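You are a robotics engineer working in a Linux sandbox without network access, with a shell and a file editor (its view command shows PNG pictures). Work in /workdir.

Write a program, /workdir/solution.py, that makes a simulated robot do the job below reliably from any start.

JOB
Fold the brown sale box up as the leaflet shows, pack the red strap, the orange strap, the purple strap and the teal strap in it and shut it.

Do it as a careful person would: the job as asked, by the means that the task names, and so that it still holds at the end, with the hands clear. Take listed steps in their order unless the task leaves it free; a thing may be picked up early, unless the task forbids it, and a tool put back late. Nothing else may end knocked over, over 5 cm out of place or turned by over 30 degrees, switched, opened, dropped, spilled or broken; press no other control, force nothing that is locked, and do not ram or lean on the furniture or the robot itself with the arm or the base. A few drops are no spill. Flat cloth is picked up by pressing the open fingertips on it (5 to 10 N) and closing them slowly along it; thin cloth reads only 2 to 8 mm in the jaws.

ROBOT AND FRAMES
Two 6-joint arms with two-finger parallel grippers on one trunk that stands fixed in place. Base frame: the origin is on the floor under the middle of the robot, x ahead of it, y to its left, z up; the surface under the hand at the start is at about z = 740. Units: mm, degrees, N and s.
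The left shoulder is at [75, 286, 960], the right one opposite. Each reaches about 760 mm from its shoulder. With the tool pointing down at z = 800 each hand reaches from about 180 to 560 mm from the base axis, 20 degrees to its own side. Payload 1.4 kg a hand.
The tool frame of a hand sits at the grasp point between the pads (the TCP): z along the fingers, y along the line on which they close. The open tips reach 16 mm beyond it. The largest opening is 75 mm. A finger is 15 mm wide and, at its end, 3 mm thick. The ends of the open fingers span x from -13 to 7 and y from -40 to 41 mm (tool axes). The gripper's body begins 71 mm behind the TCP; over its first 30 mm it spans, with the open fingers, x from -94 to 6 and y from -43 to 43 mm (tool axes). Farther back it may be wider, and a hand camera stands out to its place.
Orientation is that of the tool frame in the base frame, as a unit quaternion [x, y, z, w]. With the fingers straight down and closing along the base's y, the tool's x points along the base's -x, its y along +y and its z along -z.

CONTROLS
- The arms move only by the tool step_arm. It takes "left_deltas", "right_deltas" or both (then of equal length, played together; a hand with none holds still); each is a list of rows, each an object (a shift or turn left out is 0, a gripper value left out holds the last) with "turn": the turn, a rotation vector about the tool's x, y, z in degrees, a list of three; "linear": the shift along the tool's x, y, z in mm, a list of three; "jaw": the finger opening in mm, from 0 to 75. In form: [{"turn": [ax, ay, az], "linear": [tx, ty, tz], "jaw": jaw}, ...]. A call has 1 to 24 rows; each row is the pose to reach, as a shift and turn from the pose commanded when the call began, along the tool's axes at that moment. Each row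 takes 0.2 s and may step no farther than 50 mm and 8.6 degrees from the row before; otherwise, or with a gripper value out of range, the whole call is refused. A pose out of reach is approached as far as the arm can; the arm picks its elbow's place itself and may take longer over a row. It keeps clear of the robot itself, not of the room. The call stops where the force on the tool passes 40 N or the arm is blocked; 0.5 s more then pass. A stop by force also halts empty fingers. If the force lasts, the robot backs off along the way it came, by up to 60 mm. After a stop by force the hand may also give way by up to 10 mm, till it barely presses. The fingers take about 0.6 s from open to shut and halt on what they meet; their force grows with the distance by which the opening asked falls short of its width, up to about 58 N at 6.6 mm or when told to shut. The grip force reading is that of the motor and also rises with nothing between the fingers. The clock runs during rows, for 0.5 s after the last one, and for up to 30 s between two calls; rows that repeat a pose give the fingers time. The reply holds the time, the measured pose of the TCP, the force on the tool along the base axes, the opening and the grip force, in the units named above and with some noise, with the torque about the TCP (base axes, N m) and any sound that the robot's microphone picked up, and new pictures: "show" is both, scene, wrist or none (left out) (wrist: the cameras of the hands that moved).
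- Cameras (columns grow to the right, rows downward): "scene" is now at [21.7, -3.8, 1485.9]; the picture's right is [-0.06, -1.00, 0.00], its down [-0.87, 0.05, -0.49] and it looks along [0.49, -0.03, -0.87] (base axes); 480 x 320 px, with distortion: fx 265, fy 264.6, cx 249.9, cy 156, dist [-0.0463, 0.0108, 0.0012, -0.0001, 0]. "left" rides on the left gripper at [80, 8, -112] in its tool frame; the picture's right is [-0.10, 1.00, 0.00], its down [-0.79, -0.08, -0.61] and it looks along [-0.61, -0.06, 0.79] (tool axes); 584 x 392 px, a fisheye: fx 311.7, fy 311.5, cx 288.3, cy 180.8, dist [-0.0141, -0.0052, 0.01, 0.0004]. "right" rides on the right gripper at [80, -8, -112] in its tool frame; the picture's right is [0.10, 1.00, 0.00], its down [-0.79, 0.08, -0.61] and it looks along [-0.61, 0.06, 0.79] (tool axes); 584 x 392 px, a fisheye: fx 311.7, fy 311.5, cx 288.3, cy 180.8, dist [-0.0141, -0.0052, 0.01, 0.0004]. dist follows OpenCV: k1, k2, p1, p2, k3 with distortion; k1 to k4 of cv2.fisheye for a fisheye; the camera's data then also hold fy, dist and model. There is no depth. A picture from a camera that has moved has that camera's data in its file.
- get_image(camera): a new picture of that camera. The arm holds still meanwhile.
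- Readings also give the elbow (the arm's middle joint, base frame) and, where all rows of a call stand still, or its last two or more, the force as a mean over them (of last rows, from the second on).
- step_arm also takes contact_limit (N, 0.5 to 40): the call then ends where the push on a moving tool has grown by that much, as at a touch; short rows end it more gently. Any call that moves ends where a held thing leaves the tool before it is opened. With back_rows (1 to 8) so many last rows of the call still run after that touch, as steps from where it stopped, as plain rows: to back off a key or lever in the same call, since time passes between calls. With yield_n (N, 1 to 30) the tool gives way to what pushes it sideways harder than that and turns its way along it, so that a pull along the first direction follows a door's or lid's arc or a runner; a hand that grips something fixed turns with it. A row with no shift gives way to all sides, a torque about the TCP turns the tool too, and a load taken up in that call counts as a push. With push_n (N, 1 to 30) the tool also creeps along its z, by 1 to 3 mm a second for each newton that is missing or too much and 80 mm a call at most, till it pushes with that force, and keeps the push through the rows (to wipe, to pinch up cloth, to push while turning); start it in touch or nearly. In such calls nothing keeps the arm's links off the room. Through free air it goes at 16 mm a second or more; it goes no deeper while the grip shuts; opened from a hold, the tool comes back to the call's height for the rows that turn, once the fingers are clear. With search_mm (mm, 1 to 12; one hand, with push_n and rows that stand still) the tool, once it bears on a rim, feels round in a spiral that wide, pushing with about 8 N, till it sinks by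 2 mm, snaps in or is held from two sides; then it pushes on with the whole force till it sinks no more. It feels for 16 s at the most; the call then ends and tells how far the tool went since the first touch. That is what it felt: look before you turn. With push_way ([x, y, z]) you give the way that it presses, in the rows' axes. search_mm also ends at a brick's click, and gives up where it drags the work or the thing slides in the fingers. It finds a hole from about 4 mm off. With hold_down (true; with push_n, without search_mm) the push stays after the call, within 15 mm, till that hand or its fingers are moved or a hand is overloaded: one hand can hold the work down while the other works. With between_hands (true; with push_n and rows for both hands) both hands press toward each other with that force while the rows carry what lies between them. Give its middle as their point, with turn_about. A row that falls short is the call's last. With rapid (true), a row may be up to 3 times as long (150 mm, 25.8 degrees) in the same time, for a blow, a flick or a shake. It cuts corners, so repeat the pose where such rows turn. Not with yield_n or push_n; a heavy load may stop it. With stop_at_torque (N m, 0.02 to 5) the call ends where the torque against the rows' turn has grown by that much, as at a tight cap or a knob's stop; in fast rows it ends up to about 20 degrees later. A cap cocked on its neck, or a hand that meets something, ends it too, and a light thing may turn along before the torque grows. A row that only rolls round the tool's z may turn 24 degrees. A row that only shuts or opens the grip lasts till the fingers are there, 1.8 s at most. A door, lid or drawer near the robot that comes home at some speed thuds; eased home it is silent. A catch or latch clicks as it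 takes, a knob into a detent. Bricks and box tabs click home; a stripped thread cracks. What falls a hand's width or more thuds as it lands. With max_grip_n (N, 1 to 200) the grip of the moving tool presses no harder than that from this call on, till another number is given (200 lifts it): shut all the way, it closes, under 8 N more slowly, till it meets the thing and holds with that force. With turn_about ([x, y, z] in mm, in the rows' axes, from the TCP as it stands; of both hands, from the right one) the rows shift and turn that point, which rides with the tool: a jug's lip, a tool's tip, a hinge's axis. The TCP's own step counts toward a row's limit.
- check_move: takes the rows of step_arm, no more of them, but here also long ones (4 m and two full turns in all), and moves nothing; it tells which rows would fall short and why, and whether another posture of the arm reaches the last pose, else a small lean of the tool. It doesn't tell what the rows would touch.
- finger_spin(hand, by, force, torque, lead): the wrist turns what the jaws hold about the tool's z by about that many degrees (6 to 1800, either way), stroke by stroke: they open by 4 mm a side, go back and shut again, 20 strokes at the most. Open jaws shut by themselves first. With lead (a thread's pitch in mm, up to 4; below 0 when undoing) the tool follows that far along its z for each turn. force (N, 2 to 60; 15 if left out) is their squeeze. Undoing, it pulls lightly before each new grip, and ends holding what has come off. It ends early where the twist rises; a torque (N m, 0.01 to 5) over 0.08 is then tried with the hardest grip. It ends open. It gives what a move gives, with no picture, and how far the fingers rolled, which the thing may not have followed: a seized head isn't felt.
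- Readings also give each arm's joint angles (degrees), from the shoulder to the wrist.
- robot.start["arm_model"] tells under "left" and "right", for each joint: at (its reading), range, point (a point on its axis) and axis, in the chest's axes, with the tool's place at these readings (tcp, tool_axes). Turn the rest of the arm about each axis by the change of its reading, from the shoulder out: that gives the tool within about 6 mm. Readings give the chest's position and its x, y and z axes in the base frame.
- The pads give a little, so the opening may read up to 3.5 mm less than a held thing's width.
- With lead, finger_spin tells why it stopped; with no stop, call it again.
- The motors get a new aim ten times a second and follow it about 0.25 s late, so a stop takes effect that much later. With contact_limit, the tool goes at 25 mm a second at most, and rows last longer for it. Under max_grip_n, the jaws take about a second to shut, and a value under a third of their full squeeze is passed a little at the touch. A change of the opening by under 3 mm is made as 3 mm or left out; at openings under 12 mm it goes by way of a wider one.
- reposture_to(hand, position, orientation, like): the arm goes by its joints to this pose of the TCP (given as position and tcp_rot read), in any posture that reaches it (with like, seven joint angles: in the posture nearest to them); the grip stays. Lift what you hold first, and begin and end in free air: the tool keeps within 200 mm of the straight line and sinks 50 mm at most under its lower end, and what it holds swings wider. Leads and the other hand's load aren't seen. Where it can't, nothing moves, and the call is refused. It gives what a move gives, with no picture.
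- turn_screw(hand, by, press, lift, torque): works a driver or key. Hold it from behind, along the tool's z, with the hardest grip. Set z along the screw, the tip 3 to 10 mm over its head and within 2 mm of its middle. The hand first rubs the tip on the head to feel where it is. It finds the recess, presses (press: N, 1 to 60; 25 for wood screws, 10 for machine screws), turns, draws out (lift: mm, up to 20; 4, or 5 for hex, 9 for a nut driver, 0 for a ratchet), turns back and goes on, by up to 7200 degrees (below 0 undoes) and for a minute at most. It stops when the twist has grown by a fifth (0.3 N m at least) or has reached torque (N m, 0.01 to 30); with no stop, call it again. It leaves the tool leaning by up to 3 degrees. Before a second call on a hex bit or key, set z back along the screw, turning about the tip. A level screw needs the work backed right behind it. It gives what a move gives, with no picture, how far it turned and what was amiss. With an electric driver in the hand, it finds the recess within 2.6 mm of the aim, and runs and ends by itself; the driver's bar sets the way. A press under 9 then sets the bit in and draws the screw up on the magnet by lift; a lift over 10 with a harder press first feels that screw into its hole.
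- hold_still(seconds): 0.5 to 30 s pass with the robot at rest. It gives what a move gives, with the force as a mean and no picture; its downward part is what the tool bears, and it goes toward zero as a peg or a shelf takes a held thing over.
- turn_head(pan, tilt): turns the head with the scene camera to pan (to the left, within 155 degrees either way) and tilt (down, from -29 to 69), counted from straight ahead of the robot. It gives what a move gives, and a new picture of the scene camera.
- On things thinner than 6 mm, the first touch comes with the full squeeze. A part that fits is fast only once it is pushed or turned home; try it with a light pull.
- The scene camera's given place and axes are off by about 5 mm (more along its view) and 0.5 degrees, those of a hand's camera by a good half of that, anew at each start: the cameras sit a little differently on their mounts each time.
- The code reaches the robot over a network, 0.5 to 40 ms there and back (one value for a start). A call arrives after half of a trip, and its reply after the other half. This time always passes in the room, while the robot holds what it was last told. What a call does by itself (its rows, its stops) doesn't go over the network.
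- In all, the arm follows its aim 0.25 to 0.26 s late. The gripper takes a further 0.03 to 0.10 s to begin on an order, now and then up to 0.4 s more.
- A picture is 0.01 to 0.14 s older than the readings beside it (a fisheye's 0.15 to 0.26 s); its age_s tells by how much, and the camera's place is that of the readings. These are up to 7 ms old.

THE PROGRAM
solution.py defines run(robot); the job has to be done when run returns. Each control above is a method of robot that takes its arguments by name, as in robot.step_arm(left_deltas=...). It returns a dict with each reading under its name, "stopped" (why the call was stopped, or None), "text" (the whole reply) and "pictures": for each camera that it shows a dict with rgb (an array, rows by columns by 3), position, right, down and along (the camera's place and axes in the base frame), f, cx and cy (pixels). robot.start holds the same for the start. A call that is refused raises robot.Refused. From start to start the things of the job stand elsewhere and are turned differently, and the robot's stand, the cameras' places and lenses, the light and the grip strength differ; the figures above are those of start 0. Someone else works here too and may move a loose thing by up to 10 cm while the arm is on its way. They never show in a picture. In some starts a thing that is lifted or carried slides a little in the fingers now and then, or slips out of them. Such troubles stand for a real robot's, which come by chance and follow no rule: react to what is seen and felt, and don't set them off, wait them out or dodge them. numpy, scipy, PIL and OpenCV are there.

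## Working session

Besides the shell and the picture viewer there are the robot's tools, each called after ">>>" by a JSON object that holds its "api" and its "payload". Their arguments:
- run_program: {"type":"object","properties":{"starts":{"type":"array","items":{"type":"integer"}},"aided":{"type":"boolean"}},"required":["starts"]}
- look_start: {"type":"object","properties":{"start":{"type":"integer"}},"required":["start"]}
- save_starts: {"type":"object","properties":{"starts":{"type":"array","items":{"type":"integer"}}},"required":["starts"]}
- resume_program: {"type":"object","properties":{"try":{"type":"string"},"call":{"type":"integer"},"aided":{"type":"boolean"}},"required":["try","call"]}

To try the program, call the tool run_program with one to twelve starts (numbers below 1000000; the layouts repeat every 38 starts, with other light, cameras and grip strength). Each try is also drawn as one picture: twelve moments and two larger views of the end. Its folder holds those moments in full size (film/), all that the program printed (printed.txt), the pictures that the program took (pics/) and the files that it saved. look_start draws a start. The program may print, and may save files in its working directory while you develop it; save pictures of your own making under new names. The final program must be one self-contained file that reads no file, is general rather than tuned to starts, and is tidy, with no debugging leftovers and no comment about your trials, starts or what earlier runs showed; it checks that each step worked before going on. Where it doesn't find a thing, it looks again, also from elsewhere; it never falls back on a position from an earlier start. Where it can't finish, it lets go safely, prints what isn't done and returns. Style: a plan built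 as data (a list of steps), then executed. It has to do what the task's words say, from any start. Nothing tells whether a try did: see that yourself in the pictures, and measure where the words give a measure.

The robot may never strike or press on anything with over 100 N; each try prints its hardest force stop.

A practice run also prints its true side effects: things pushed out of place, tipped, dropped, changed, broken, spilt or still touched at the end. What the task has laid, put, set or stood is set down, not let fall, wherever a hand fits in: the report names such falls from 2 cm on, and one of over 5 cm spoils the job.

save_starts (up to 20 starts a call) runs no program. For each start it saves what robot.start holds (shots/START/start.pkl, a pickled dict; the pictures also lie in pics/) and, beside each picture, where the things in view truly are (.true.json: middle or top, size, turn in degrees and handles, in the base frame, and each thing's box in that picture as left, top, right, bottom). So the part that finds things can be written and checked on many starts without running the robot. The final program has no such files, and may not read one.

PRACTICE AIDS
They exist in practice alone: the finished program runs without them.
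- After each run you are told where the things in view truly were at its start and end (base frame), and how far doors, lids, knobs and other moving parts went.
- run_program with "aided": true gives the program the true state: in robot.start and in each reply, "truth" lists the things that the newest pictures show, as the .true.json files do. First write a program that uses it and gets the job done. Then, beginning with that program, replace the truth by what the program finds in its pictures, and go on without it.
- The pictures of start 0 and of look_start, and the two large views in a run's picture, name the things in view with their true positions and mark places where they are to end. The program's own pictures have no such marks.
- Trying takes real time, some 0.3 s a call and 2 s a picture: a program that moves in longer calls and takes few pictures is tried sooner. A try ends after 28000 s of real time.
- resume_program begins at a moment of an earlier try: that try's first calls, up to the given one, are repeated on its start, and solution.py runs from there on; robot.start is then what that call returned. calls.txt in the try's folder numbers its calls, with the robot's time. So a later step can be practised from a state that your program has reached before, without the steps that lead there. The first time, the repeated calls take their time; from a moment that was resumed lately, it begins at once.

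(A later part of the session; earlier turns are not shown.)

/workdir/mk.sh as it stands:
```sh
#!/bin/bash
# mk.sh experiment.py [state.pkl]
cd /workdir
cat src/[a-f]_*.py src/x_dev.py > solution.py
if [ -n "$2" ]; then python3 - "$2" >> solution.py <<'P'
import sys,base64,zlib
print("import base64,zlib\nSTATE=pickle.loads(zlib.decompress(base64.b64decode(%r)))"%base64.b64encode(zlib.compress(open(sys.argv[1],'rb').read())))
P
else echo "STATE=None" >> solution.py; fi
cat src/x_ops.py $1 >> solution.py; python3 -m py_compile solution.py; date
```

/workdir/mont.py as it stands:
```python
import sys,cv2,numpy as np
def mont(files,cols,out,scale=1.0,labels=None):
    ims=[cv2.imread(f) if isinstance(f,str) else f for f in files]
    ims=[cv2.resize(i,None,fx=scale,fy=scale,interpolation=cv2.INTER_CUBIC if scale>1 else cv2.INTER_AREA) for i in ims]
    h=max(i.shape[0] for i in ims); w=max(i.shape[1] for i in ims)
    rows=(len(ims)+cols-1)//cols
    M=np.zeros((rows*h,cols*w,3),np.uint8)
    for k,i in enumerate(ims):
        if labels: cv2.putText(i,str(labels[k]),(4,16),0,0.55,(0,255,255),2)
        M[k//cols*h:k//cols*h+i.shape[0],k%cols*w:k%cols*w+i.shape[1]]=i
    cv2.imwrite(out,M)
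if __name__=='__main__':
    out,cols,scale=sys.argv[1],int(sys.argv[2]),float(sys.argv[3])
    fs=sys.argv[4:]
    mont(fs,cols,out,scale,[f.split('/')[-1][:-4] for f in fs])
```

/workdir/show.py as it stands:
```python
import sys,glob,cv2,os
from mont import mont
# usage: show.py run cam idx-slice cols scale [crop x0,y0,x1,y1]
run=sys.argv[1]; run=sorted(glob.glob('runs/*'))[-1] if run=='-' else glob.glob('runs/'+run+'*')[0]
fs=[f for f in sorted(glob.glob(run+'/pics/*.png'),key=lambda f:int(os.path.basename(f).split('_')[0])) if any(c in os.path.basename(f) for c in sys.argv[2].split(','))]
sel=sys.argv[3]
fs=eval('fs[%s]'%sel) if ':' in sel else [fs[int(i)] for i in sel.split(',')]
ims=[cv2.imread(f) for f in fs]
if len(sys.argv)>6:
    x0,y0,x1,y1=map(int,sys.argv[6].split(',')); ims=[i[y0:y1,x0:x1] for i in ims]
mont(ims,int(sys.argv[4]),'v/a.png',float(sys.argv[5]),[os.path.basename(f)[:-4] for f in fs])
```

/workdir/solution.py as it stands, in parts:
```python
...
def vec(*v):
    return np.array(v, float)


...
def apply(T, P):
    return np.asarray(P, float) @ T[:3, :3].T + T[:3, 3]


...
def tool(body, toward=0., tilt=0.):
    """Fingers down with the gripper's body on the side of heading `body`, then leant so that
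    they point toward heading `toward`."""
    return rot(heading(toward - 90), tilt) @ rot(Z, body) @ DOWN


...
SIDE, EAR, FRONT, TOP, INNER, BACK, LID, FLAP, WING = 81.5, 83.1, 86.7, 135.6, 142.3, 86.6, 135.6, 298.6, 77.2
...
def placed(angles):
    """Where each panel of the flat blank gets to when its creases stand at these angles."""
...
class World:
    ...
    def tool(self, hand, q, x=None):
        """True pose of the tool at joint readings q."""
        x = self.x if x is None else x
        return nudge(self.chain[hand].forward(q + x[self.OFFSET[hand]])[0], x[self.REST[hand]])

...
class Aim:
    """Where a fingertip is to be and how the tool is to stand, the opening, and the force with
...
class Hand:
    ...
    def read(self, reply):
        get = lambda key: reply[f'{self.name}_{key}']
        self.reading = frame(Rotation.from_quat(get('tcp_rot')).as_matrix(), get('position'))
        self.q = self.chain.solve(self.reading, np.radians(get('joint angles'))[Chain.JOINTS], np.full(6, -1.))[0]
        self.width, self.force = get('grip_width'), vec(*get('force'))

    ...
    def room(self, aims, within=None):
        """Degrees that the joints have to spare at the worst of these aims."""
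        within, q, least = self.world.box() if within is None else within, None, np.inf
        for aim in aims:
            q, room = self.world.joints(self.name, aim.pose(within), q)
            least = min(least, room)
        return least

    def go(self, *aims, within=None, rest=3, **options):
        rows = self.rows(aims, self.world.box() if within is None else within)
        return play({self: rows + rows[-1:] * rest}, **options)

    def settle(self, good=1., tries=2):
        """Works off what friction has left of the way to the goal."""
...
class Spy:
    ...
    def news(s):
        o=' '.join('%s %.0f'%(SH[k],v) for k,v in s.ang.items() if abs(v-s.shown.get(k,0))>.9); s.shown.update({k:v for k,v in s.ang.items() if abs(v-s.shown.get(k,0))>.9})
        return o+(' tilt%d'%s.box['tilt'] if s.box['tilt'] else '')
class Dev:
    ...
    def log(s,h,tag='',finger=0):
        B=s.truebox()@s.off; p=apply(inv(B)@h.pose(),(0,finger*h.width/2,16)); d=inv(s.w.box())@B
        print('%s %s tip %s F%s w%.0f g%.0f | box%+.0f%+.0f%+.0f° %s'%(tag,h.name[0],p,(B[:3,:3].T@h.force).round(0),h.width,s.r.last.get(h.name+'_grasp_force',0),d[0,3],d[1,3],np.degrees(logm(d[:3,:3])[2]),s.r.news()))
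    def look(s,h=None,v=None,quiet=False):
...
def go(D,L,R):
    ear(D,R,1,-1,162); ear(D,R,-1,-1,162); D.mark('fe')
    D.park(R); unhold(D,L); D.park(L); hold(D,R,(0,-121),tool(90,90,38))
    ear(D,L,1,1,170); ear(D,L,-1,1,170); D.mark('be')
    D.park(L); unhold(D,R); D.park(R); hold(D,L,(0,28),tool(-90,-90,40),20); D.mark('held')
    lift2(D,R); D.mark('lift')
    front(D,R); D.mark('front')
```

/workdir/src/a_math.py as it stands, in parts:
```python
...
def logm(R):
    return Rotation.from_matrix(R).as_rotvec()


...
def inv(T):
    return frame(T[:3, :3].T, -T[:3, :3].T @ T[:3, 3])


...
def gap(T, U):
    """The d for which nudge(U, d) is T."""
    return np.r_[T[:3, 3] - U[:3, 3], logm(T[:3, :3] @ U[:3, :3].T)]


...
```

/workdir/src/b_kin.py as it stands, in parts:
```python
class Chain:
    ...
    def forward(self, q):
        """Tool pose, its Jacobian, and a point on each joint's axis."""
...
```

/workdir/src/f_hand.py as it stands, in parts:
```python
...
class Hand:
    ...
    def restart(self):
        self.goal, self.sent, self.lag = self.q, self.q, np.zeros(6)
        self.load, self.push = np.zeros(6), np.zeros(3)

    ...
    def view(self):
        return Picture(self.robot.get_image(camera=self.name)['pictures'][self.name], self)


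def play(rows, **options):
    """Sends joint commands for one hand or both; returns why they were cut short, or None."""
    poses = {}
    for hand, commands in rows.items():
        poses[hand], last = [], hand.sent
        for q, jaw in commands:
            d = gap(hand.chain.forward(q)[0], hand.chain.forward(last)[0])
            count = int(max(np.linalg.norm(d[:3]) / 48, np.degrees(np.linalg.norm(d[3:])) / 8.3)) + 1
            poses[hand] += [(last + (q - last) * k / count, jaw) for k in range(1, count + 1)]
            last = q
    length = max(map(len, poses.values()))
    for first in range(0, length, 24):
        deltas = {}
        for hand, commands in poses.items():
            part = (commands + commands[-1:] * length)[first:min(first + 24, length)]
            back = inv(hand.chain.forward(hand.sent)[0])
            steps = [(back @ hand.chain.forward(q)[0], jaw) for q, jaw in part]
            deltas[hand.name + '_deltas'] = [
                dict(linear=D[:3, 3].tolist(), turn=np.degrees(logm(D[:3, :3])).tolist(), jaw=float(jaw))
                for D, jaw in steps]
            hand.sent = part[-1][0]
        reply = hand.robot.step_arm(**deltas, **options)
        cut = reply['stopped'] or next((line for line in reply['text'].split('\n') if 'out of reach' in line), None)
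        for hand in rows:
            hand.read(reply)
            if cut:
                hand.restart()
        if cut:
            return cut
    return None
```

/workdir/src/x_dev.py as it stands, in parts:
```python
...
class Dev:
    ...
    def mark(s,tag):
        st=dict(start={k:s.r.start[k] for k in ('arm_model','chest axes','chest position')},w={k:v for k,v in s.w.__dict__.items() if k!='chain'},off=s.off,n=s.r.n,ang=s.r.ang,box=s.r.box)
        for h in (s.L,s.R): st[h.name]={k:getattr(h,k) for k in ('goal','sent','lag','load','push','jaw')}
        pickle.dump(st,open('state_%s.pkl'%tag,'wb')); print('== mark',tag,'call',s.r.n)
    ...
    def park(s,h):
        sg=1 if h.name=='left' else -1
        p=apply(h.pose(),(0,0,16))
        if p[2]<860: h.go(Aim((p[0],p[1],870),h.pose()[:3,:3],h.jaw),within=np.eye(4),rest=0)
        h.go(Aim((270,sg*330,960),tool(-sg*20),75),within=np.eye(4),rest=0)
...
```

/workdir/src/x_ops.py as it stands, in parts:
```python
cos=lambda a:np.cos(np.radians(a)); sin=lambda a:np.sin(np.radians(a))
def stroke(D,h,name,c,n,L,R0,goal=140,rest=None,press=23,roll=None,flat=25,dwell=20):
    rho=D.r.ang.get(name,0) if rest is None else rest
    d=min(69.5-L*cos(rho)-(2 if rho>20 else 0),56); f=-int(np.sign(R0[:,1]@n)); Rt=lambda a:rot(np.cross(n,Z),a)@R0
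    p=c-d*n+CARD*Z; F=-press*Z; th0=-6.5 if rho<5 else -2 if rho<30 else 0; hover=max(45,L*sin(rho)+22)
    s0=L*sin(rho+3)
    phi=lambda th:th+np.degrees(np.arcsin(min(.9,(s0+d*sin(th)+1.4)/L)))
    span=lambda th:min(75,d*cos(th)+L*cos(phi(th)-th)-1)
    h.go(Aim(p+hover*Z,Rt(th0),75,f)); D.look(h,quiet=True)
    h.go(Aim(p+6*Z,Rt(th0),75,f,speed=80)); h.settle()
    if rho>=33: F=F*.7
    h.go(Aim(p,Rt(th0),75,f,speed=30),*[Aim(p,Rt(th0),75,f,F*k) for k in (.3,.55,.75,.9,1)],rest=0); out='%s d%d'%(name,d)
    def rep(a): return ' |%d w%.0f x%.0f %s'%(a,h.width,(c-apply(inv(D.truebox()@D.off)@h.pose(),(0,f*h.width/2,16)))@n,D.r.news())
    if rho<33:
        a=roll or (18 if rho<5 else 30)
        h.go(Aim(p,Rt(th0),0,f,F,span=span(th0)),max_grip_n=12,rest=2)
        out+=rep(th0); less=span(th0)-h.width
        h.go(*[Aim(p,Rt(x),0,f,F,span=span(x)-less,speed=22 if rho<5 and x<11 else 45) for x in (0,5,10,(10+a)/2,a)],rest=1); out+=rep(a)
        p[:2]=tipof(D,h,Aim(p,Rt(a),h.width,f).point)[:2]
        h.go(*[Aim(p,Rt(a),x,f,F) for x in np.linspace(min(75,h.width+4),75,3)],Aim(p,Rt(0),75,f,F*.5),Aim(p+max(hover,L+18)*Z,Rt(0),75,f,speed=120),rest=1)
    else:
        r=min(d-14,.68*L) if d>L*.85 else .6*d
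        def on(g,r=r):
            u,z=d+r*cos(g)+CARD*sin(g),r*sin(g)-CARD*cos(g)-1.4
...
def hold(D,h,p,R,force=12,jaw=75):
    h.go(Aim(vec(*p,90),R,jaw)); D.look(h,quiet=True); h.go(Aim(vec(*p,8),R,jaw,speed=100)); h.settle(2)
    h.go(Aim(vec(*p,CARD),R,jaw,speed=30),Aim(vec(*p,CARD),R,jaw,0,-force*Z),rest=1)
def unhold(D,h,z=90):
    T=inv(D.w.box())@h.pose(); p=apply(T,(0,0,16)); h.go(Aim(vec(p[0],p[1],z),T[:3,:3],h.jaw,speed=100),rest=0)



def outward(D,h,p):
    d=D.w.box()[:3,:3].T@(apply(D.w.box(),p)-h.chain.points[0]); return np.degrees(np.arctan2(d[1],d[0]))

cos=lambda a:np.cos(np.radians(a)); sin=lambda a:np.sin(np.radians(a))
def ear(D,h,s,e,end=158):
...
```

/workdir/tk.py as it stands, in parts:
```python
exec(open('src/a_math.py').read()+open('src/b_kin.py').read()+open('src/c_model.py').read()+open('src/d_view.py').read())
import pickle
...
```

>>> {"api": "resume_program", "payload": {"try": "046_start1", "call": 191, "aided": true}}

```text
start 1: the program ran to its end; ended at 536 s after 87 calls; force stops 0; side effects: sale box is still touched; picture: runs/047_start1/film.png
truly, at the start (base frame, mm): brown sale box middle [390.0, -96.0, 741.0], turned 1.0 degrees; red strap middle [642.0, 340.0, 750.0], turned 92.0 degrees; brown sale box inside top [390.0, -94.0, 743.0], turned 1.0 degrees; orange strap middle [520.0, 357.0, 750.0], turned -107.0 degrees; purple strap middle [430.0, -369.0, 750.0], turned 40.0 degrees; teal strap middle [517.0, -411.0, 750.0], turned 61.0 degrees; brown sale box left lid wing middle [289.0, 122.0, 741.0], turned to 0.0 degrees (shut 90.0, open 0.0); brown sale box lid middle [385.0, 121.0, 741.0], turned to 0.0 degrees (shut 90.0, open 0.0); brown sale box left back ear middle [282.0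, 12.0, 741.0], turned to 0.0 degrees (shut 90.0, open 0.0); brown sale box back wall middle [387.0, 15.0, 741.0], turned to -0.0 degrees (shut 90.0, open 0.0); brown sale box left front ear middle [287.0, -211.0, 741.0], turned to -0.0 degrees (shut 90.0, open 0.0); brown sale box front wall middle [393.0, -207.0, 741.0], turned to -0.0 degrees (shut 90.0, open 0.0); brown sale box wall top middle [394.0, -235.0, 741.0], turned to -0.0 degrees (shut 90.0, open 0.0); brown sale box inner wall middle [395.0, -263.0, 741.0], turned to 0.0 degrees (shut 90.0, open 0.0); brown sale box lid flap middle [382.0, 222.0, 741.0], turned to 0.0 degrees (shut 90.0, open 0.0); brown sale box left side middle [284.0, -99.0, 741.0], turned to -0.0 degrees (shut 90.0, open 0.0)
truly, at the end (base frame, mm): brown sale box middle [379.0, -87.0, 741.0], turned 0.0 degrees; red strap middle [642.0, 340.0, 750.0], turned 92.0 degrees; brown sale box inside top [379.0, -85.0, 743.0], turned 0.0 degrees; purple strap middle [430.0, -369.0, 750.0], turned 40.0 degrees; teal strap middle [517.0, -411.0, 750.0], turned 61.0 degrees; brown sale box right back ear middle [437.0, -3.0, 770.0], turned to 88.6 degrees (shut 90.0, open 0.0); brown sale box left back ear middle [323.0, -3.0, 768.0], turned to 88.7 degrees (shut 90.0, open 0.0); brown sale box back wall middle [379.0, 24.0, 742.0], turned to 0.0 degrees (shut 90.0, open 0.0); brown sale box right side middle [464.0, -87.0, 766.0], turned to 81.5 degrees (shut 90.0, open 0.0); brown sale box right front ear middle [439.0, -183.0, 770.0], turned to 64.1 degrees (shut 90.0, open 0.0); brown sale box left front ear middle [325.0, -175.0, 768.0], turned to 81.8 degrees (shut 90.0, open 0.0); brown sale box left side middle [296.0, -87.0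, 766.0], turned to 86.3 degrees (shut 90.0, open 0.0); brown sale box front wall middle [380.0, -198.0, 741.0], turned to -0.0 degrees (shut 90.0, open 0.0); brown sale box wall top middle [380.0, -226.0, 742.0], turned to 3.7 degrees (shut 90.0, open 0.0); brown sale box inner wall middle [380.0, -253.0, 743.0], turned to -0.9 degrees (shut 90.0, open 0.0); brown sale box lid middle [378.0, 130.0, 742.0], turned to -0.0 degrees (shut 90.0, open 0.0)
truly, parts that move: brown sale box left lid wing turns from 90 (shut) to 0 (open) degrees: 0 at the start, 0 to 0.1 on the way, 0.1 at the end; brown sale box lid turns from 90 (shut) to 0 (open) degrees: 0 at the start, -0.1 to 0.1 on the way, -0 at the end; brown sale box left back ear turns from 90 (shut) to 0 (open) degrees: 0 at the start, -16.9 to 172 on the way, 88.7 at the end; brown sale box back wall turns from 90 (shut) to 0 (open) degrees: -0 at the start, -0.4 to 0.2 on the way, 0 at the end; brown sale box left front ear turns from 90 (shut) to 0 (open) degrees: -0 at the start, -16.7 to 163.5 on the way, 81.8 at the end; brown sale box front wall turns from 90 (shut) to 0 (open) degrees: -0 at the start, -0 to 6 on the way, -0 at the end; brown sale box wall top turns from 90 (shut) to 0 (open) degrees: -0 at the start, -0 to 10.4 on the way, 3.7 at the end; brown sale box inner wall turns from 90 (shut) to 0 (open) degrees: 0 at the start, -1.5 to 9.8 on the way, -0.9 at the end
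ear t0 az85 | 40 BE- -17 FE- -17 S- 89 FE+ 34 S+ 88 BE+ -13 | 98 FE+ 92 | r FE+ 45 | 80 w58 FE+ 75 S+ 86 | 130 w53 FE+ 121 S+ 83 | 162 w18 FE+ 159 S+ 88 | r tip [  72.1 -109.2   66.9] F[ 0.  0. -2.] w51 g0 | box+0+0+0° FE+ 81
ear t0 az85 | 40 FE- 32 | 98 FE- 92 FE+ 100 | r FE- 45 S- 86 | 80 w59 FE- 82 | 130 w52 FE- 127 FE+ 81 | 162 w18 FE- 164 S- 91 | r tip [ -65.6 -112.4   69.7] F[ 0.  1. -1.] w51 g0 | box+0+0+0° FE- 82 S- 85
== mark fe call 212
ear t0 az71 | 40 BE+ 31 | 98 S+ 86 BE+ 99 | r BE+ 49 | 80 w62 BE+ 75 | 130 w55 S+ 84 BE+ 128 | 170 w13 BE+ 172 | l tip [ 79.8 100.6  69.2] F[-0.  0. -2.] w54 g0 | box+1-0+0° BE+ 89
  look left 0.58 box [390.  -87.6] 0.6 err [-11.    0.7] 0.4 
ear t0 az64 | 40 BE- 38 S- 88 | 98 BE- 94 S- 86 S+ 82 BE+ 118 | r BE- 46 S- 85 BE+ 89 | 80 w64 BE- 84 | 130 w59 BE- 124 | 170 w19 BE- 172 S- 92 | l tip [-68.4 119.4  69.5] F[-0.  0. -1.] w57 g0 | box+1-0-1° BE- 89 S- 86
== mark be call 243
== mark held call 254
in r tip [  -1.7 -184.3    1.1] F[ -1. -10.   0.] w75 g0 | box+0+0+0° 
28 r tip [  -1.4 -179.4   28.5] F[ -1. -11.   0.] w75 g1 | box+0+0+0° F 6 T 10 I 10
top r tip [   3.7 -127.    61.7] F[-0. -0. -2.] w75 g0 | box+0+0+0° F 0 T 3 I -2
off r tip [   0.9 -199.2   38.3] F[-1.  0.  1.] w75 g0 | box+0+0+0° 
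== mark lift call 263
in r tip [   2.9 -190.4    3.3] F[ 4. -8. -0.] w0 g11 | box+0+0+0° 
arc r tip [  2.3 -75.2  84.2] F[-3. -1. -1.] w0 g12 | box+0+0+0° 
top70 r tip [  1.8 -49.6  62.3] F[-3. -1.  1.] w44 g0 | box+0+0+0° 
top100 r tip [  1.9 -46.4  44.6] F[-4. -1.  1.] w43 g0 | box+0+0+0° 
top130 r tip [  1.9 -53.1  28.9] F[-2. -2.  0.] w32 g0 | box+0+0+0° T 4
top160 r tip [ -0.5 -68.2  19.4] F[0. 0. 1.] w19 g0 | box+0+0+0° FE+ 78
top180 r tip [ -0.4 -78.2  16.5] F[1. 0. 1.] w9 g0 | box+0+0+0° FE+ 76
pinch r tip [ -1.5 -84.6  15.2] F[-1.  1.  1.] w0 g46 | box+0+0+0° 
open r tip [ -1.  -64.5  15. ] F[-0.  1.  2.] w40 g0 | box+0+0+0° FE+ 64
up r tip [  4.3 -64.   86.9] F[ 2.  1. -2.] w40 g0 | box+0+0+0° 
== mark front call 278
```

```bash
cd /workdir && sed -n '/^def go/,$p' runs/044_start1/solution.py; python3 - <<'E'
s=open('src/x_ops.py').read()
s+='''
def upright(D,h,s,y=-30,az=90):
    c=vec(s*SIDE,y,0); n=s*X
    def A(x,z,speed=70): return Aim(c+n*(x+4.4)+Z*z,R,0,0,speed=speed)
    for tilt in (0,8,16,24,32):
        R=tool(az,outward(D,h,c),tilt)
        if h.room([A(16,80),A(-4,40)])>5: break
    h.go(A(16,80,200),A(16,40,100),A(-4,40,40),rest=2); o=D.r.news()
    h.go(A(10,40,40),A(10,80,150),rest=0); D.log(h,'upright t%d %s |'%(tilt,o))
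def front(D,h):
    def aim(y,z,t,w=0,speed=70,push=(0,0,0)): return Aim((0,y,z),tool(0,90,t),w,1,push,speed=speed)
    h.go(aim(-212,50,40,speed=200)); D.look(h,quiet=True); h.go(aim(-208,8,45)); h.settle(); h.go(aim(-200,3,45),aim(-180,3,45),rest=0); D.log(h,'in',1)
    h.go(*[aim(-FRONT-np.interp(a,(0,30,85),(90,80,64))*cos(a),1.4+np.interp(a,(30,85),(82,64))*sin(a),np.interp(a,(30,105),(45,25))) for a in (8,15,25,40,55,70,85,92)],rest=1); D.log(h,'arc',1)
    def over(T,I,r,t,push=0):
        G=T+I; _,y,z=apply(placed(dict(front=91,top=T,inner=I))['inner'],(0,-INNER-r,0))
        return aim(y,z,t,np.clip((y+FRONT+6-(z-50).clip(-20,0)*np.tan(np.radians(t)))/cos(t),0,75) if r>12 else 0,40,push*(Y*cos(G)-Z*sin(G)))
    for A in (((25,20,9,25,3),(45,20,9,25,5)),((70,20,9,20,7),(90,15,9,15,9)),((90,25,16,10,8),(90,40,24,5,5)),((90,55,28,0,4),(90,70,30,0,4)),((90,80,31,0,3),(90,90,31,0,3))):
        h.go(*[over(*a) for a in A],rest=2,max_grip_n=25); D.log(h,'top%d %d'%A[-1][:2],1)
    h.go(Aim((0,-83.3,20),tool(0),0,0),rest=4,max_grip_n=30); D.log(h,'pinch',1)
    h.go(Aim((0,-83.3,15),tool(0),0,0,-8*Z),rest=4,max_grip_n=30); D.log(h,'press',1)
    h.go(Aim((0,-83.3,18),tool(0),40,0),rest=3); D.log(h,'open',1)
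    h.go(Aim((0,-83.3,90),tool(0),40,0)); D.log(h,'up',1)
'''
open('src/x_ops.py','w').write(s)
E
```

```text
def go(D,L,R):
    unhold(D,L); D.park(L)
    for roll in (26,32,32):
        rho=D.r.ang['inner']+D.r.ang['top']
        if rho<12: stroke(D,R,'inner',vec(-15,-INNER+3,0),-Y,49.3,tool(0),rest=rho,roll=roll)
    D.park(R); hold(D,L,(0,150),tool(-90,-90,35),15); D.mark('in')
    for s in (1,-1): ear(D,R,s,-1)
    unhold(D,L); D.mark('fe'); D.park(L)
    hold(D,R,(0,-121),tool(90,90,38))
    for s in (1,-1): ear(D,L,s,1,168)
    unhold(D,R); D.park(R); D.mark('be')
    hold(D,L,(0,28),tool(-90,-90,40),15); D.mark('held')
    front(D,R); unhold(D,L); D.mark('front'); D.park(R); D.park(L); D.look()
```

```bash
cd /workdir && sed -i 's/def stroke(D,h,name,c,n,L,R0,goal=140,rest=None,press=23,roll=None,flat=25,dwell=20):/def stroke(D,h,name,c,n,L,R0,goal=140,rest=None,press=23,roll=None,flat=25,dwell=20,grip=12):/; s/span=span(th0)),max_grip_n=12,rest=2)/span=span(th0)),max_grip_n=grip,rest=2)/' src/x_ops.py && cat > e.py <<'E'
def go(D,L,R):
    unhold(D,L); D.park(L)
    for roll in (26,32,32,32):
        rho=D.r.ang['inner']+D.r.ang['top']
        if rho<12: stroke(D,R,'inner',vec(-15,-INNER+3,0),-Y,49.3,tool(0),rest=rho,roll=roll,grip=8)
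    D.park(R); hold(D,R,(0,-121),tool(90,90,38))
    ear(D,L,1,1,170); ear(D,L,-1,1,170); D.mark('be')
    D.park(L); unhold(D,R); D.park(R); hold(D,L,(0,150),tool(-90,-90,35),15)
    ear(D,R,1,-1,164); ear(D,R,-1,-1,164); D.mark('fe')
    for s in (-1,1): upright(D,R,s)
    D.park(R); unhold(D,L); hold(D,L,(0,28),tool(-90,-90,40),20); D.mark('held')
    front(D,R); D.mark('front')
E
./mk.sh e.py runs/046_start1/state_sides.pkl
```

```text
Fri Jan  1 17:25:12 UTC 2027
```

>>> {"api": "resume_program", "payload": {"try": "046_start1", "call": 191, "aided": true}}

```text
start 1: the program ran to its end; ended at 590 s after 119 calls; force stops 0; side effects: sale box is still touched; sale box inner is still touched; picture: runs/048_start1/film.png
truly, at the start (base frame, mm): brown sale box middle [390.0, -96.0, 741.0], turned 1.0 degrees; red strap middle [642.0, 340.0, 750.0], turned 92.0 degrees; brown sale box inside top [390.0, -94.0, 743.0], turned 1.0 degrees; orange strap middle [520.0, 357.0, 750.0], turned -107.0 degrees; purple strap middle [430.0, -369.0, 750.0], turned 40.0 degrees; teal strap middle [517.0, -411.0, 750.0], turned 61.0 degrees; brown sale box left lid wing middle [289.0, 122.0, 741.0], turned to 0.0 degrees (shut 90.0, open 0.0); brown sale box lid middle [385.0, 121.0, 741.0], turned to 0.0 degrees (shut 90.0, open 0.0); brown sale box left back ear middle [282.0, 12.0, 741.0], turned to 0.0 degrees (shut 90.0, open 0.0); brown sale box back wall middle [387.0, 15.0, 741.0], turned to -0.0 degrees (shut 90.0, open 0.0); brown sale box left front ear middle [287.0, -211.0, 741.0], turned to -0.0 degrees (shut 90.0, open 0.0); brown sale box front wall middle [393.0, -207.0, 741.0], turned to -0.0 degrees (shut 90.0, open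 0.0); brown sale box wall top middle [394.0, -235.0, 741.0], turned to -0.0 degrees (shut 90.0, open 0.0); brown sale box inner wall middle [395.0, -263.0, 741.0], turned to 0.0 degrees (shut 90.0, open 0.0); brown sale box lid flap middle [382.0, 222.0, 741.0], turned to 0.0 degrees (shut 90.0, open 0.0); brown sale box left side middle [284.0, -99.0, 741.0], turned to -0.0 degrees (shut 90.0, open 0.0)
truly, at the end (base frame, mm): brown sale box middle [378.0, -89.0, 741.0], turned 1.0 degrees; red strap middle [642.0, 340.0, 750.0], turned 92.0 degrees; brown sale box inside top [378.0, -87.0, 743.0], turned 1.0 degrees; purple strap middle [430.0, -369.0, 750.0], turned 40.0 degrees; teal strap middle [517.0, -411.0, 750.0], turned 61.0 degrees; brown sale box inner wall middle [379.0, -163.0, 819.0], turned to 18.9 degrees (shut 90.0, open 0.0); brown sale box wall top middle [379.0, -174.0, 794.0], turned to 8.3 degrees (shut 90.0, open 0.0); brown sale box front wall middle [379.0, -175.0, 766.0], turned to 90.5 degrees (shut 90.0, open 0.0); brown sale box right back ear middle [434.0, -4.0, 769.0], turned to 87.0 degrees (shut 90.0, open 0.0); brown sale box left back ear middle [322.0, -5.0, 768.0], turned to 87.7 degrees (shut 90.0, open 0.0); brown sale box back wall middle [377.0, 23.0, 742.0], turned to 0.0 degrees (shut 90.0, open 0.0); brown sale box right front ear middle [434.0, -171.0, 769.0], turned to 90.4 degrees (shut 90.0, open 0.0); brown sale box right side middle [462.0, -88.0, 766.0], turned to 84.4 degrees (shut 90.0, open 0.0); brown sale box left side middle [295.0, -90.0, 766.0], turned to 86.5 degrees (shut 90.0, open 0.0); brown sale box left front ear middle [325.0, -172.0, 768.0], turned to 90.0 degrees (shut 90.0, open 0.0); brown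 sale box lid middle [376.0, 129.0, 742.0], turned to -0.0 degrees (shut 90.0, open 0.0)
truly, parts that move: brown sale box left lid wing turns from 90 (shut) to 0 (open) degrees: 0 at the start, 0 to 0.1 on the way, 0.1 at the end; brown sale box lid turns from 90 (shut) to 0 (open) degrees: 0 at the start, 0 to 0.3 on the way, -0 at the end; brown sale box left back ear turns from 90 (shut) to 0 (open) degrees: 0 at the start, -16.9 to 172 on the way, 87.7 at the end; brown sale box back wall turns from 90 (shut) to 0 (open) degrees: -0 at the start, -0.2 to 0.8 on the way, 0 at the end; brown sale box left front ear turns from 90 (shut) to 0 (open) degrees: -0 at the start, -16.7 to 168.6 on the way, 90 at the end; brown sale box front wall turns from 90 (shut) to 0 (open) degrees: -0 at the start, -0.3 to 91.7 on the way, 90.5 at the end; brown sale box wall top turns from 90 (shut) to 0 (open) degrees: -0 at the start, -0 to 17.7 on the way, 8.3 at the end; brown sale box inner wall turns from 90 (shut) to 0 (open) degrees: 0 at the start, 0 to 38.4 on the way, 18.9 at the end
inner d20 |-6 w62 x11 BE- -17 FE- -17 S- 88 FE+ -13 S+ 88 BE+ -13 |26 w55 x13 T 16 I 19 | rest T 1 I 3
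inner d20 |-6 w62 x13  |32 w53 x11 T 18 I 24 | rest T 2 I 6
inner d20 |-2 w70 x21  |32 w59 x20 T 17 I 38 | rest T 4 I 14
ear t0 az71 | 40 BE+ 29 | 98 S+ 87 BE+ 100 | r BE+ 50 | 80 w62 BE+ 76 | 130 w55 S+ 85 BE+ 127 | 170 w13 BE+ 172 | l tip [77.  99.8 67.4] F[ 1. -2. -2.] w54 g0 | box+1-0+0° S+ 84 BE+ 87
  look left 0.54 box [390.9 -91.5] 0.4 err [-10.9   0.5] 0.6 
ear t10 az64 | 40 BE- 38 | 98 BE- 94 S- 87 S+ 81 BE+ 113 | r BE- 46 S- 85 BE+ 87 | 80 w65 BE- 81 | 130 w60 BE- 123 | 170 w18 BE- 172 S- 95 | l tip [-66.6 119.5  66.5] F[-1.  1. -1.] w58 g0 | box-0-0-1° BE- 88 S- 86
== mark be call 249
ear t0 az85 | 40 T 3 FE+ 34 | 98 FE+ 96 | r FE+ 47 | 80 w59 FE+ 75 S+ 86 | 130 w53 FE+ 127 S+ 81 | 164 w14 FE+ 164 S+ 90 | r tip [  78.3 -108.9   66.4] F[-0.  0. -2.] w52 g0 | box+0+0+0° FE+ 82
ear t0 az85 | 40 FE- 32 | 98 FE- 94 S- 89 FE+ 102 | r FE- 46 | 80 w59 FE- 80 S- 87 | 130 w52 FE- 129 | 164 w13 FE- 169 S- 91 | r tip [ -70.1 -113.8   68.9] F[ 1.  1. -2.] w52 g0 | box+0+0+0° FE- 85
== mark fe call 280
upright t0 S- 92 | r tip [-96.4 -26.9  79. ] F[ 0.  0. -2.] w0 g0 | box+0+0+0° S- 89
upright t0 FE+ 82 S+ 92 tilt1 | r tip [ 94.9 -28.5  72.8] F[ 1.  1. -2.] w0 g0 | box+0+0+0° S+ 89
== mark held call 294
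in r tip [   2.6 -183.1    3.4] F[ 2. -4.  0.] w0 g12 | box+0+0+0° 
arc r tip [ -0.8 -91.8  61.9] F[ 1. -2. -1.] w0 g12 | box+0+0+0° FE- 89 F 84 T 9 I 18 S- 88 FE+ 89 S+ 85
top45 20 r tip [ -1.3 -83.3  60.1] F[ 1. -7. 11.] w0 g12 | box+0+0+0° FE- 97 F 91 T 15 FE+ 96
top90 15 r tip [ -0.8 -87.6  57.3] F[-3. -4. 17.] w0 g12 | box+0+0+0° FE- 94 T 7 I 17 FE+ 93
top90 40 r tip [ -0.7 -87.6  57.5] F[-2. -6. 19.] w34 g0 | box+0+0+0° FE- 96 T 10 FE+ 94
top90 70 r tip [  -5.2 -101.7   23.1] F[ 1. -3.  5.] w26 g0 | box+0+0+0° FE- 91 T 11 I 20 FE+ 91
top90 90 r tip [  -4.3 -102.1   20.4] F[-2. -2.  3.] w14 g0 | box+0+0+0° T 9
pinch r tip [ -2.  -97.4  21.1] F[-2. -6. -1.] w0 g38 | box+0+0+0° T 12 I 23
press r tip [  -0.3 -101.1   13.7] F[ 0. -4. 12.] w0 g38 | box+0+0+0° T 14
open r tip [  -0.7 -102.4   16. ] F[ -2. -10.   0.] w39 g0 | box+0+0+0° FE- 121 I 17 S- 86 FE+ 107
up r tip [  0.5 -74.5  85.4] F[-1. -2. -1.] w40 g0 | box+0+0+1° FE- 90 T 8 I 19 FE+ 90
== mark front call 310
```

```bash
cd /workdir && python3 - <<'E'
s=open('src/x_ops.py').read()
i=s.rindex('def front(D,h):')
s=s[:i]+'''def front(D,h):
    def aim(y,z,t,w=0,speed=70,push=(0,0,0)): return Aim((0,y,z),tool(0,90,t),w,1,push,speed=speed)
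    h.go(aim(-212,50,40,speed=200)); D.look(h,quiet=True); h.go(aim(-208,8,45)); h.settle(); h.go(aim(-200,3,45),aim(-180,3,45),rest=0); D.log(h,'in',1)
    h.go(*[aim(-FRONT-np.interp(a,(0,30,85),(90,82,78))*cos(a),1.4+np.interp(a,(30,85),(82,78))*sin(a),np.interp(a,(30,105),(45,25))) for a in (8,15,25,40,55,70,85,97)],rest=1); D.log(h,'arc',1)
    def over(T,I,r,t,push=0):
        G=T+I; _,y,z=apply(placed(dict(front=91,top=T,inner=I))['inner'],(0,-INNER-r,0))
        return aim(y,z,t,np.clip((y+FRONT+np.interp(G,(90,115),(6,0)))/cos(t),0,75),40,push*(Y*cos(G)-Z*sin(G)))
    for A in (((22,20,24,25,2),(35,20,24,25,3)),((50,20,24,22,3),(65,20,24,18,3)),((80,20,24,15,3),(88,25,25,10,3)),((90,35,26,5,3),(90,45,27,2,3)),((90,55,28,0,3),(90,70,30,0,3)),((90,80,31,0,3),(90,90,31,0,3))):
        h.go(*[over(*a) for a in A],rest=2,max_grip_n=25); D.log(h,'top%d %d'%A[-1][:2],1); h.view()
    h.go(Aim((0,-83.3,20),tool(0),0,0),rest=4,max_grip_n=30); D.log(h,'pinch',1)
    h.go(Aim((0,-83.3,15),tool(0),0,0,-8*Z),rest=4,max_grip_n=30); D.log(h,'press',1)
    h.go(Aim((0,-83.3,18),tool(0),40,0),rest=3); D.log(h,'open',1)
    h.go(Aim((0,-83.3,110),tool(0),40,0)); D.log(h,'up',1)
'''
open('src/x_ops.py','w').write(s)
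E
cat > e.py <<'E'
def go(D,L,R):
    front(D,R); D.mark('front')
E
./mk.sh e.py runs/048_start1/state_held.pkl
```

```text
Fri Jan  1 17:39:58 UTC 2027
```

>>> {"api": "resume_program", "payload": {"try": "048_start1", "call": 294, "aided": true}}

```text
start 1: the program ran to its end; ended at 593 s after 23 calls; force stops 0; side effects: none; picture: runs/049_start1/film.png
truly, at the start (base frame, mm): brown sale box middle [390.0, -96.0, 741.0], turned 1.0 degrees; red strap middle [642.0, 340.0, 750.0], turned 92.0 degrees; brown sale box inside top [390.0, -94.0, 743.0], turned 1.0 degrees; orange strap middle [520.0, 357.0, 750.0], turned -107.0 degrees; purple strap middle [430.0, -369.0, 750.0], turned 40.0 degrees; teal strap middle [517.0, -411.0, 750.0], turned 61.0 degrees; brown sale box left lid wing middle [289.0, 122.0, 741.0], turned to 0.0 degrees (shut 90.0, open 0.0); brown sale box lid middle [385.0, 121.0, 741.0], turned to 0.0 degrees (shut 90.0, open 0.0); brown sale box left back ear middle [282.0, 12.0, 741.0], turned to 0.0 degrees (shut 90.0, open 0.0); brown sale box back wall middle [387.0, 15.0, 741.0], turned to -0.0 degrees (shut 90.0, open 0.0); brown sale box left front ear middle [287.0, -211.0, 741.0], turned to -0.0 degrees (shut 90.0, open 0.0); brown sale box front wall middle [393.0, -207.0, 741.0], turned to -0.0 degrees (shut 90.0, open 0.0); brown sale box wall top middle [394.0, -235.0, 741.0], turned to -0.0 degrees (shut 90.0, open 0.0); brown sale box inner wall middle [395.0, -263.0, 741.0], turned to 0.0 degrees (shut 90.0, open 0.0); brown sale box lid flap middle [382.0, 222.0, 741.0], turned to 0.0 degrees (shut 90.0, open 0.0); brown sale box left side middle [284.0, -99.0, 741.0], turned to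 -0.0 degrees (shut 90.0, open 0.0)
truly, at the end (base frame, mm): brown sale box middle [377.0, -99.0, 742.0], turned 0.0 degrees; red strap middle [642.0, 340.0, 750.0], turned 92.0 degrees; brown sale box inside top [377.0, -98.0, 743.0], turned 0.0 degrees; purple strap middle [430.0, -369.0, 750.0], turned 40.0 degrees; teal strap middle [517.0, -411.0, 750.0], turned 61.0 degrees; brown sale box right back ear middle [431.0, -14.0, 767.0], turned to 86.9 degrees (shut 90.0, open 0.0); brown sale box inner wall middle [378.0, -197.0, 801.0], turned to 36.1 degrees (shut 90.0, open 0.0); brown sale box back wall middle [377.0, 12.0, 742.0], turned to -0.1 degrees (shut 90.0, open 0.0); brown sale box left back ear middle [323.0, -15.0, 766.0], turned to 87.6 degrees (shut 90.0, open 0.0); brown sale box right side middle [459.0, -99.0, 766.0], turned to 88.9 degrees (shut 90.0, open 0.0); brown sale box wall top middle [378.0, -216.0, 783.0], turned to 53.7 degrees (shut 90.0, open 0.0); brown sale box left side middle [295.0, -100.0, 766.0], turned to 89.2 degrees (shut 90.0, open 0.0); brown sale box front wall middle [378.0, -202.0, 761.0], turned to 50.6 degrees (shut 90.0, open 0.0); brown sale box right front ear middle [430.0, -184.0, 767.0], turned to 86.3 degrees (shut 90.0, open 0.0); brown sale box left front ear middle [325.0, -184.0, 766.0], turned to 86.6 degrees (shut 90.0, open 0.0); brown sale box lid middle [376.0, 118.0, 741.0], turned to 0.1 degrees (shut 90.0, open 0.0)
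truly, parts that move: brown sale box left lid wing turns from 90 (shut) to 0 (open) degrees: 0 at the start, 0 to 0.1 on the way, 0.1 at the end; brown sale box lid turns from 90 (shut) to 0 (open) degrees: 0 at the start, 0 to 0.3 on the way, 0.1 at the end; brown sale box left back ear turns from 90 (shut) to 0 (open) degrees: 0 at the start, -16.9 to 172 on the way, 87.6 at the end; brown sale box back wall turns from 90 (shut) to 0 (open) degrees: -0 at the start, -0.2 to 0.8 on the way, -0.1 at the end; brown sale box left front ear turns from 90 (shut) to 0 (open) degrees: -0 at the start, -16.7 to 168.6 on the way, 86.6 at the end; brown sale box front wall turns from 90 (shut) to 0 (open) degrees: -0 at the start, -0.3 to 90.6 on the way, 50.6 at the end; brown sale box wall top turns from 90 (shut) to 0 (open) degrees: -0 at the start, -0 to 96.8 on the way, 53.7 at the end; brown sale box inner wall turns from 90 (shut) to 0 (open) degrees: 0 at the start, 0 to 66.9 on the way, 36.1 at the end
in r tip [   3.4 -184.     3.9] F[ 5. -5. -0.] w0 g12 | box+0+0+0° BE- 88 FE- 85 T 3 I 14 S- 89 FE+ 82 S+ 89 BE+ 87
arc r tip [  0.  -83.   76.4] F[-0. -2. -1.] w0 g12 | box+0+0+0° FE- 89 F 85 T 10 I 22 S- 88 FE+ 89 S+ 85
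top35 20 r tip [ -0.2 -62.7  72. ] F[ 0. -3.  5.] w33 g0 | box+0+0+0° FE- 90 F 91 T 22 I 37 FE+ 91
top65 20 r tip [  0.2 -55.4  56.8] F[-3. -1.  5.] w37 g0 | box+0+0+0° T 52 I 38 FE+ 93
top88 25 r tip [  0.1 -57.3  41.7] F[-3. -1.  5.] w33 g0 | box+0+0+0° T 81 S- 89 S+ 88
top90 45 r tip [  0.5 -63.8  36.2] F[-3. -1.  6.] w26 g1 | box+0+0+0° F 88 T 96 S- 90 FE+ 90 S+ 90
   !! stop stopped in row 4 (right hand): the held thing left the tool; the commanded pose is now the measured one
top90 70 r tip [ -0.9 -71.5  32.7] F[ 1. -0. -0.] w18 g4 | box-1+1+1° FE- 90 I 60
top90 90 r tip [  0.3 -74.8  32. ] F[ 2.  4. 10.] w17 g22 | box-1+1+1° T 95 I 65
pinch r tip [  0.5 -72.5  32.3] F[-1. -1.  5.] w16 g28 | box-1+1+1° F 89 T 93 I 66
press r tip [  0.  -73.1  31.5] F[-0. -0. 21.] w16 g28 | box-1+1+1° 
open r tip [  0.2 -55.4  19.7] F[ 1.  0. -0.] w40 g0 | box+0-5+1° F 88 T 90 I 55
up r tip [  4.5 -51.7 109.5] F[ 0.  1. -1.] w40 g0 | box-1-10+0° FE- 87 F 51 T 54 I 36 FE+ 86 S+ 89
== mark front call 317
```

```bash
cd /workdir && python3 show.py 049 right -4: 2 1.6 120,60,470,340; ls runs/049_start1/pics | tail -4
```

```text
363_right.json
363_right.png
365_right.json
365_right.png
```

View /workdir/v/a.png

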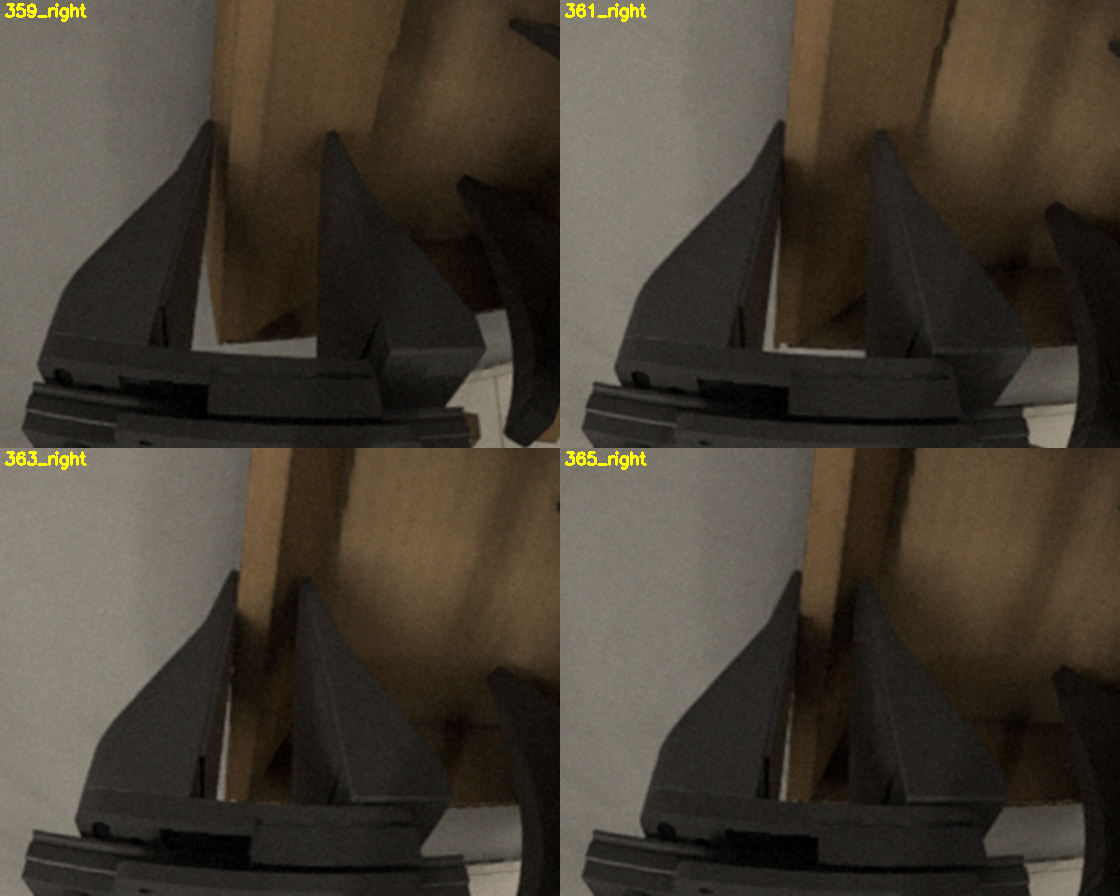

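```bash
cd /workdir && python3 - <<'E'
s=open('src/f_hand.py').read()
i=s.index('def play(')
s=s[:i]+'''def play(rows, **options):
    """Sends joint commands for one hand or both; returns why they were cut short, or None.  Card
    that slides out from between the fingers does not count as a reason."""
    rows = {hand: list(commands) for hand, commands in rows.items()}
    while any(rows.values()):
        deltas, sent, taken = {}, {hand: hand.sent for hand in rows}, []
        for _ in range(24):
            whole = True
            for hand, commands in rows.items():
                q, jaw = commands[0] if commands else (sent[hand], hand.jaw)
                d = gap(hand.chain.forward(q)[0], hand.chain.forward(sent[hand])[0])
                parts = int(max(np.linalg.norm(d[:3]) / 48, np.degrees(np.linalg.norm(d[3:])) / 8.3)) + 1
                sent[hand], whole = sent[hand] + (q - sent[hand]) / parts, whole and parts == 1
                D = inv(hand.chain.forward(hand.sent)[0]) @ hand.chain.forward(sent[hand])[0]
                deltas.setdefault(hand.name + '_deltas', []).append(
                    dict(linear=D[:3, 3].tolist(), turn=np.degrees(logm(D[:3, :3])).tolist(), jaw=float(jaw)))
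            taken.append(rows)
            rows = {hand: commands[whole:] for hand, commands in rows.items()}
            if not any(rows.values()):
                break
        reply = hand.robot.step_arm(**deltas, **options)
        cut = reply['stopped'] or next((line for line in reply['text'].split('\\n') if 'out of reach' in line), None)
        slid = cut and re.search(r'row (\\d+).*held thing left', cut)
        for hand in rows:
            hand.read(reply)
            hand.sent = hand.q if cut else sent[hand]
            if cut and not slid:
                hand.restart()
        if slid:
            rows = taken[min(int(slid[1]), len(taken)) - 1]
        elif cut:
            return cut
    return None
'''
open('src/f_hand.py','w').write(s)
s=open('src/a_math.py').read()
open('src/a_math.py','w').write('import re\n\n'+s)
s=open('src/x_ops.py').read()
i=s.rindex('    for A in (((22,20,24')
s=s[:i]+'''    for A in (((22,20,24,25,2),(35,20,24,25,3),(50,20,25,22,3),(65,20,26,18,3)),((80,20,28,15,3),(88,25,32,10,3)),((90,35,36,5,3),(90,45,39,2,3)),((90,55,40,0,3),(90,62,40,0,3))):
        h.go(*[over(*a) for a in A],rest=2,max_grip_n=25); D.log(h,'top%d %d'%A[-1][:2],1)
    D.mark('rolled')
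    for g in (8,14,20,28,40):
        h.go(Aim((0,-88.1,13),tool(0),0,-1,span=0),rest=5,max_grip_n=g); D.log(h,'pinch%d'%g,1)
        if h.width<10: break
    h.view()
    h.go(Aim((0,-88.1,13),tool(0),30,-1,span=20),rest=3); D.log(h,'open',1)
    h.go(Aim((0,-83.3,110),tool(0),40,0)); D.log(h,'up',1)
'''
open('src/x_ops.py','w').write(s)
E
./mk.sh e.py runs/048_start1/state_held.pkl
```

```text
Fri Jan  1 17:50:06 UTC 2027
```

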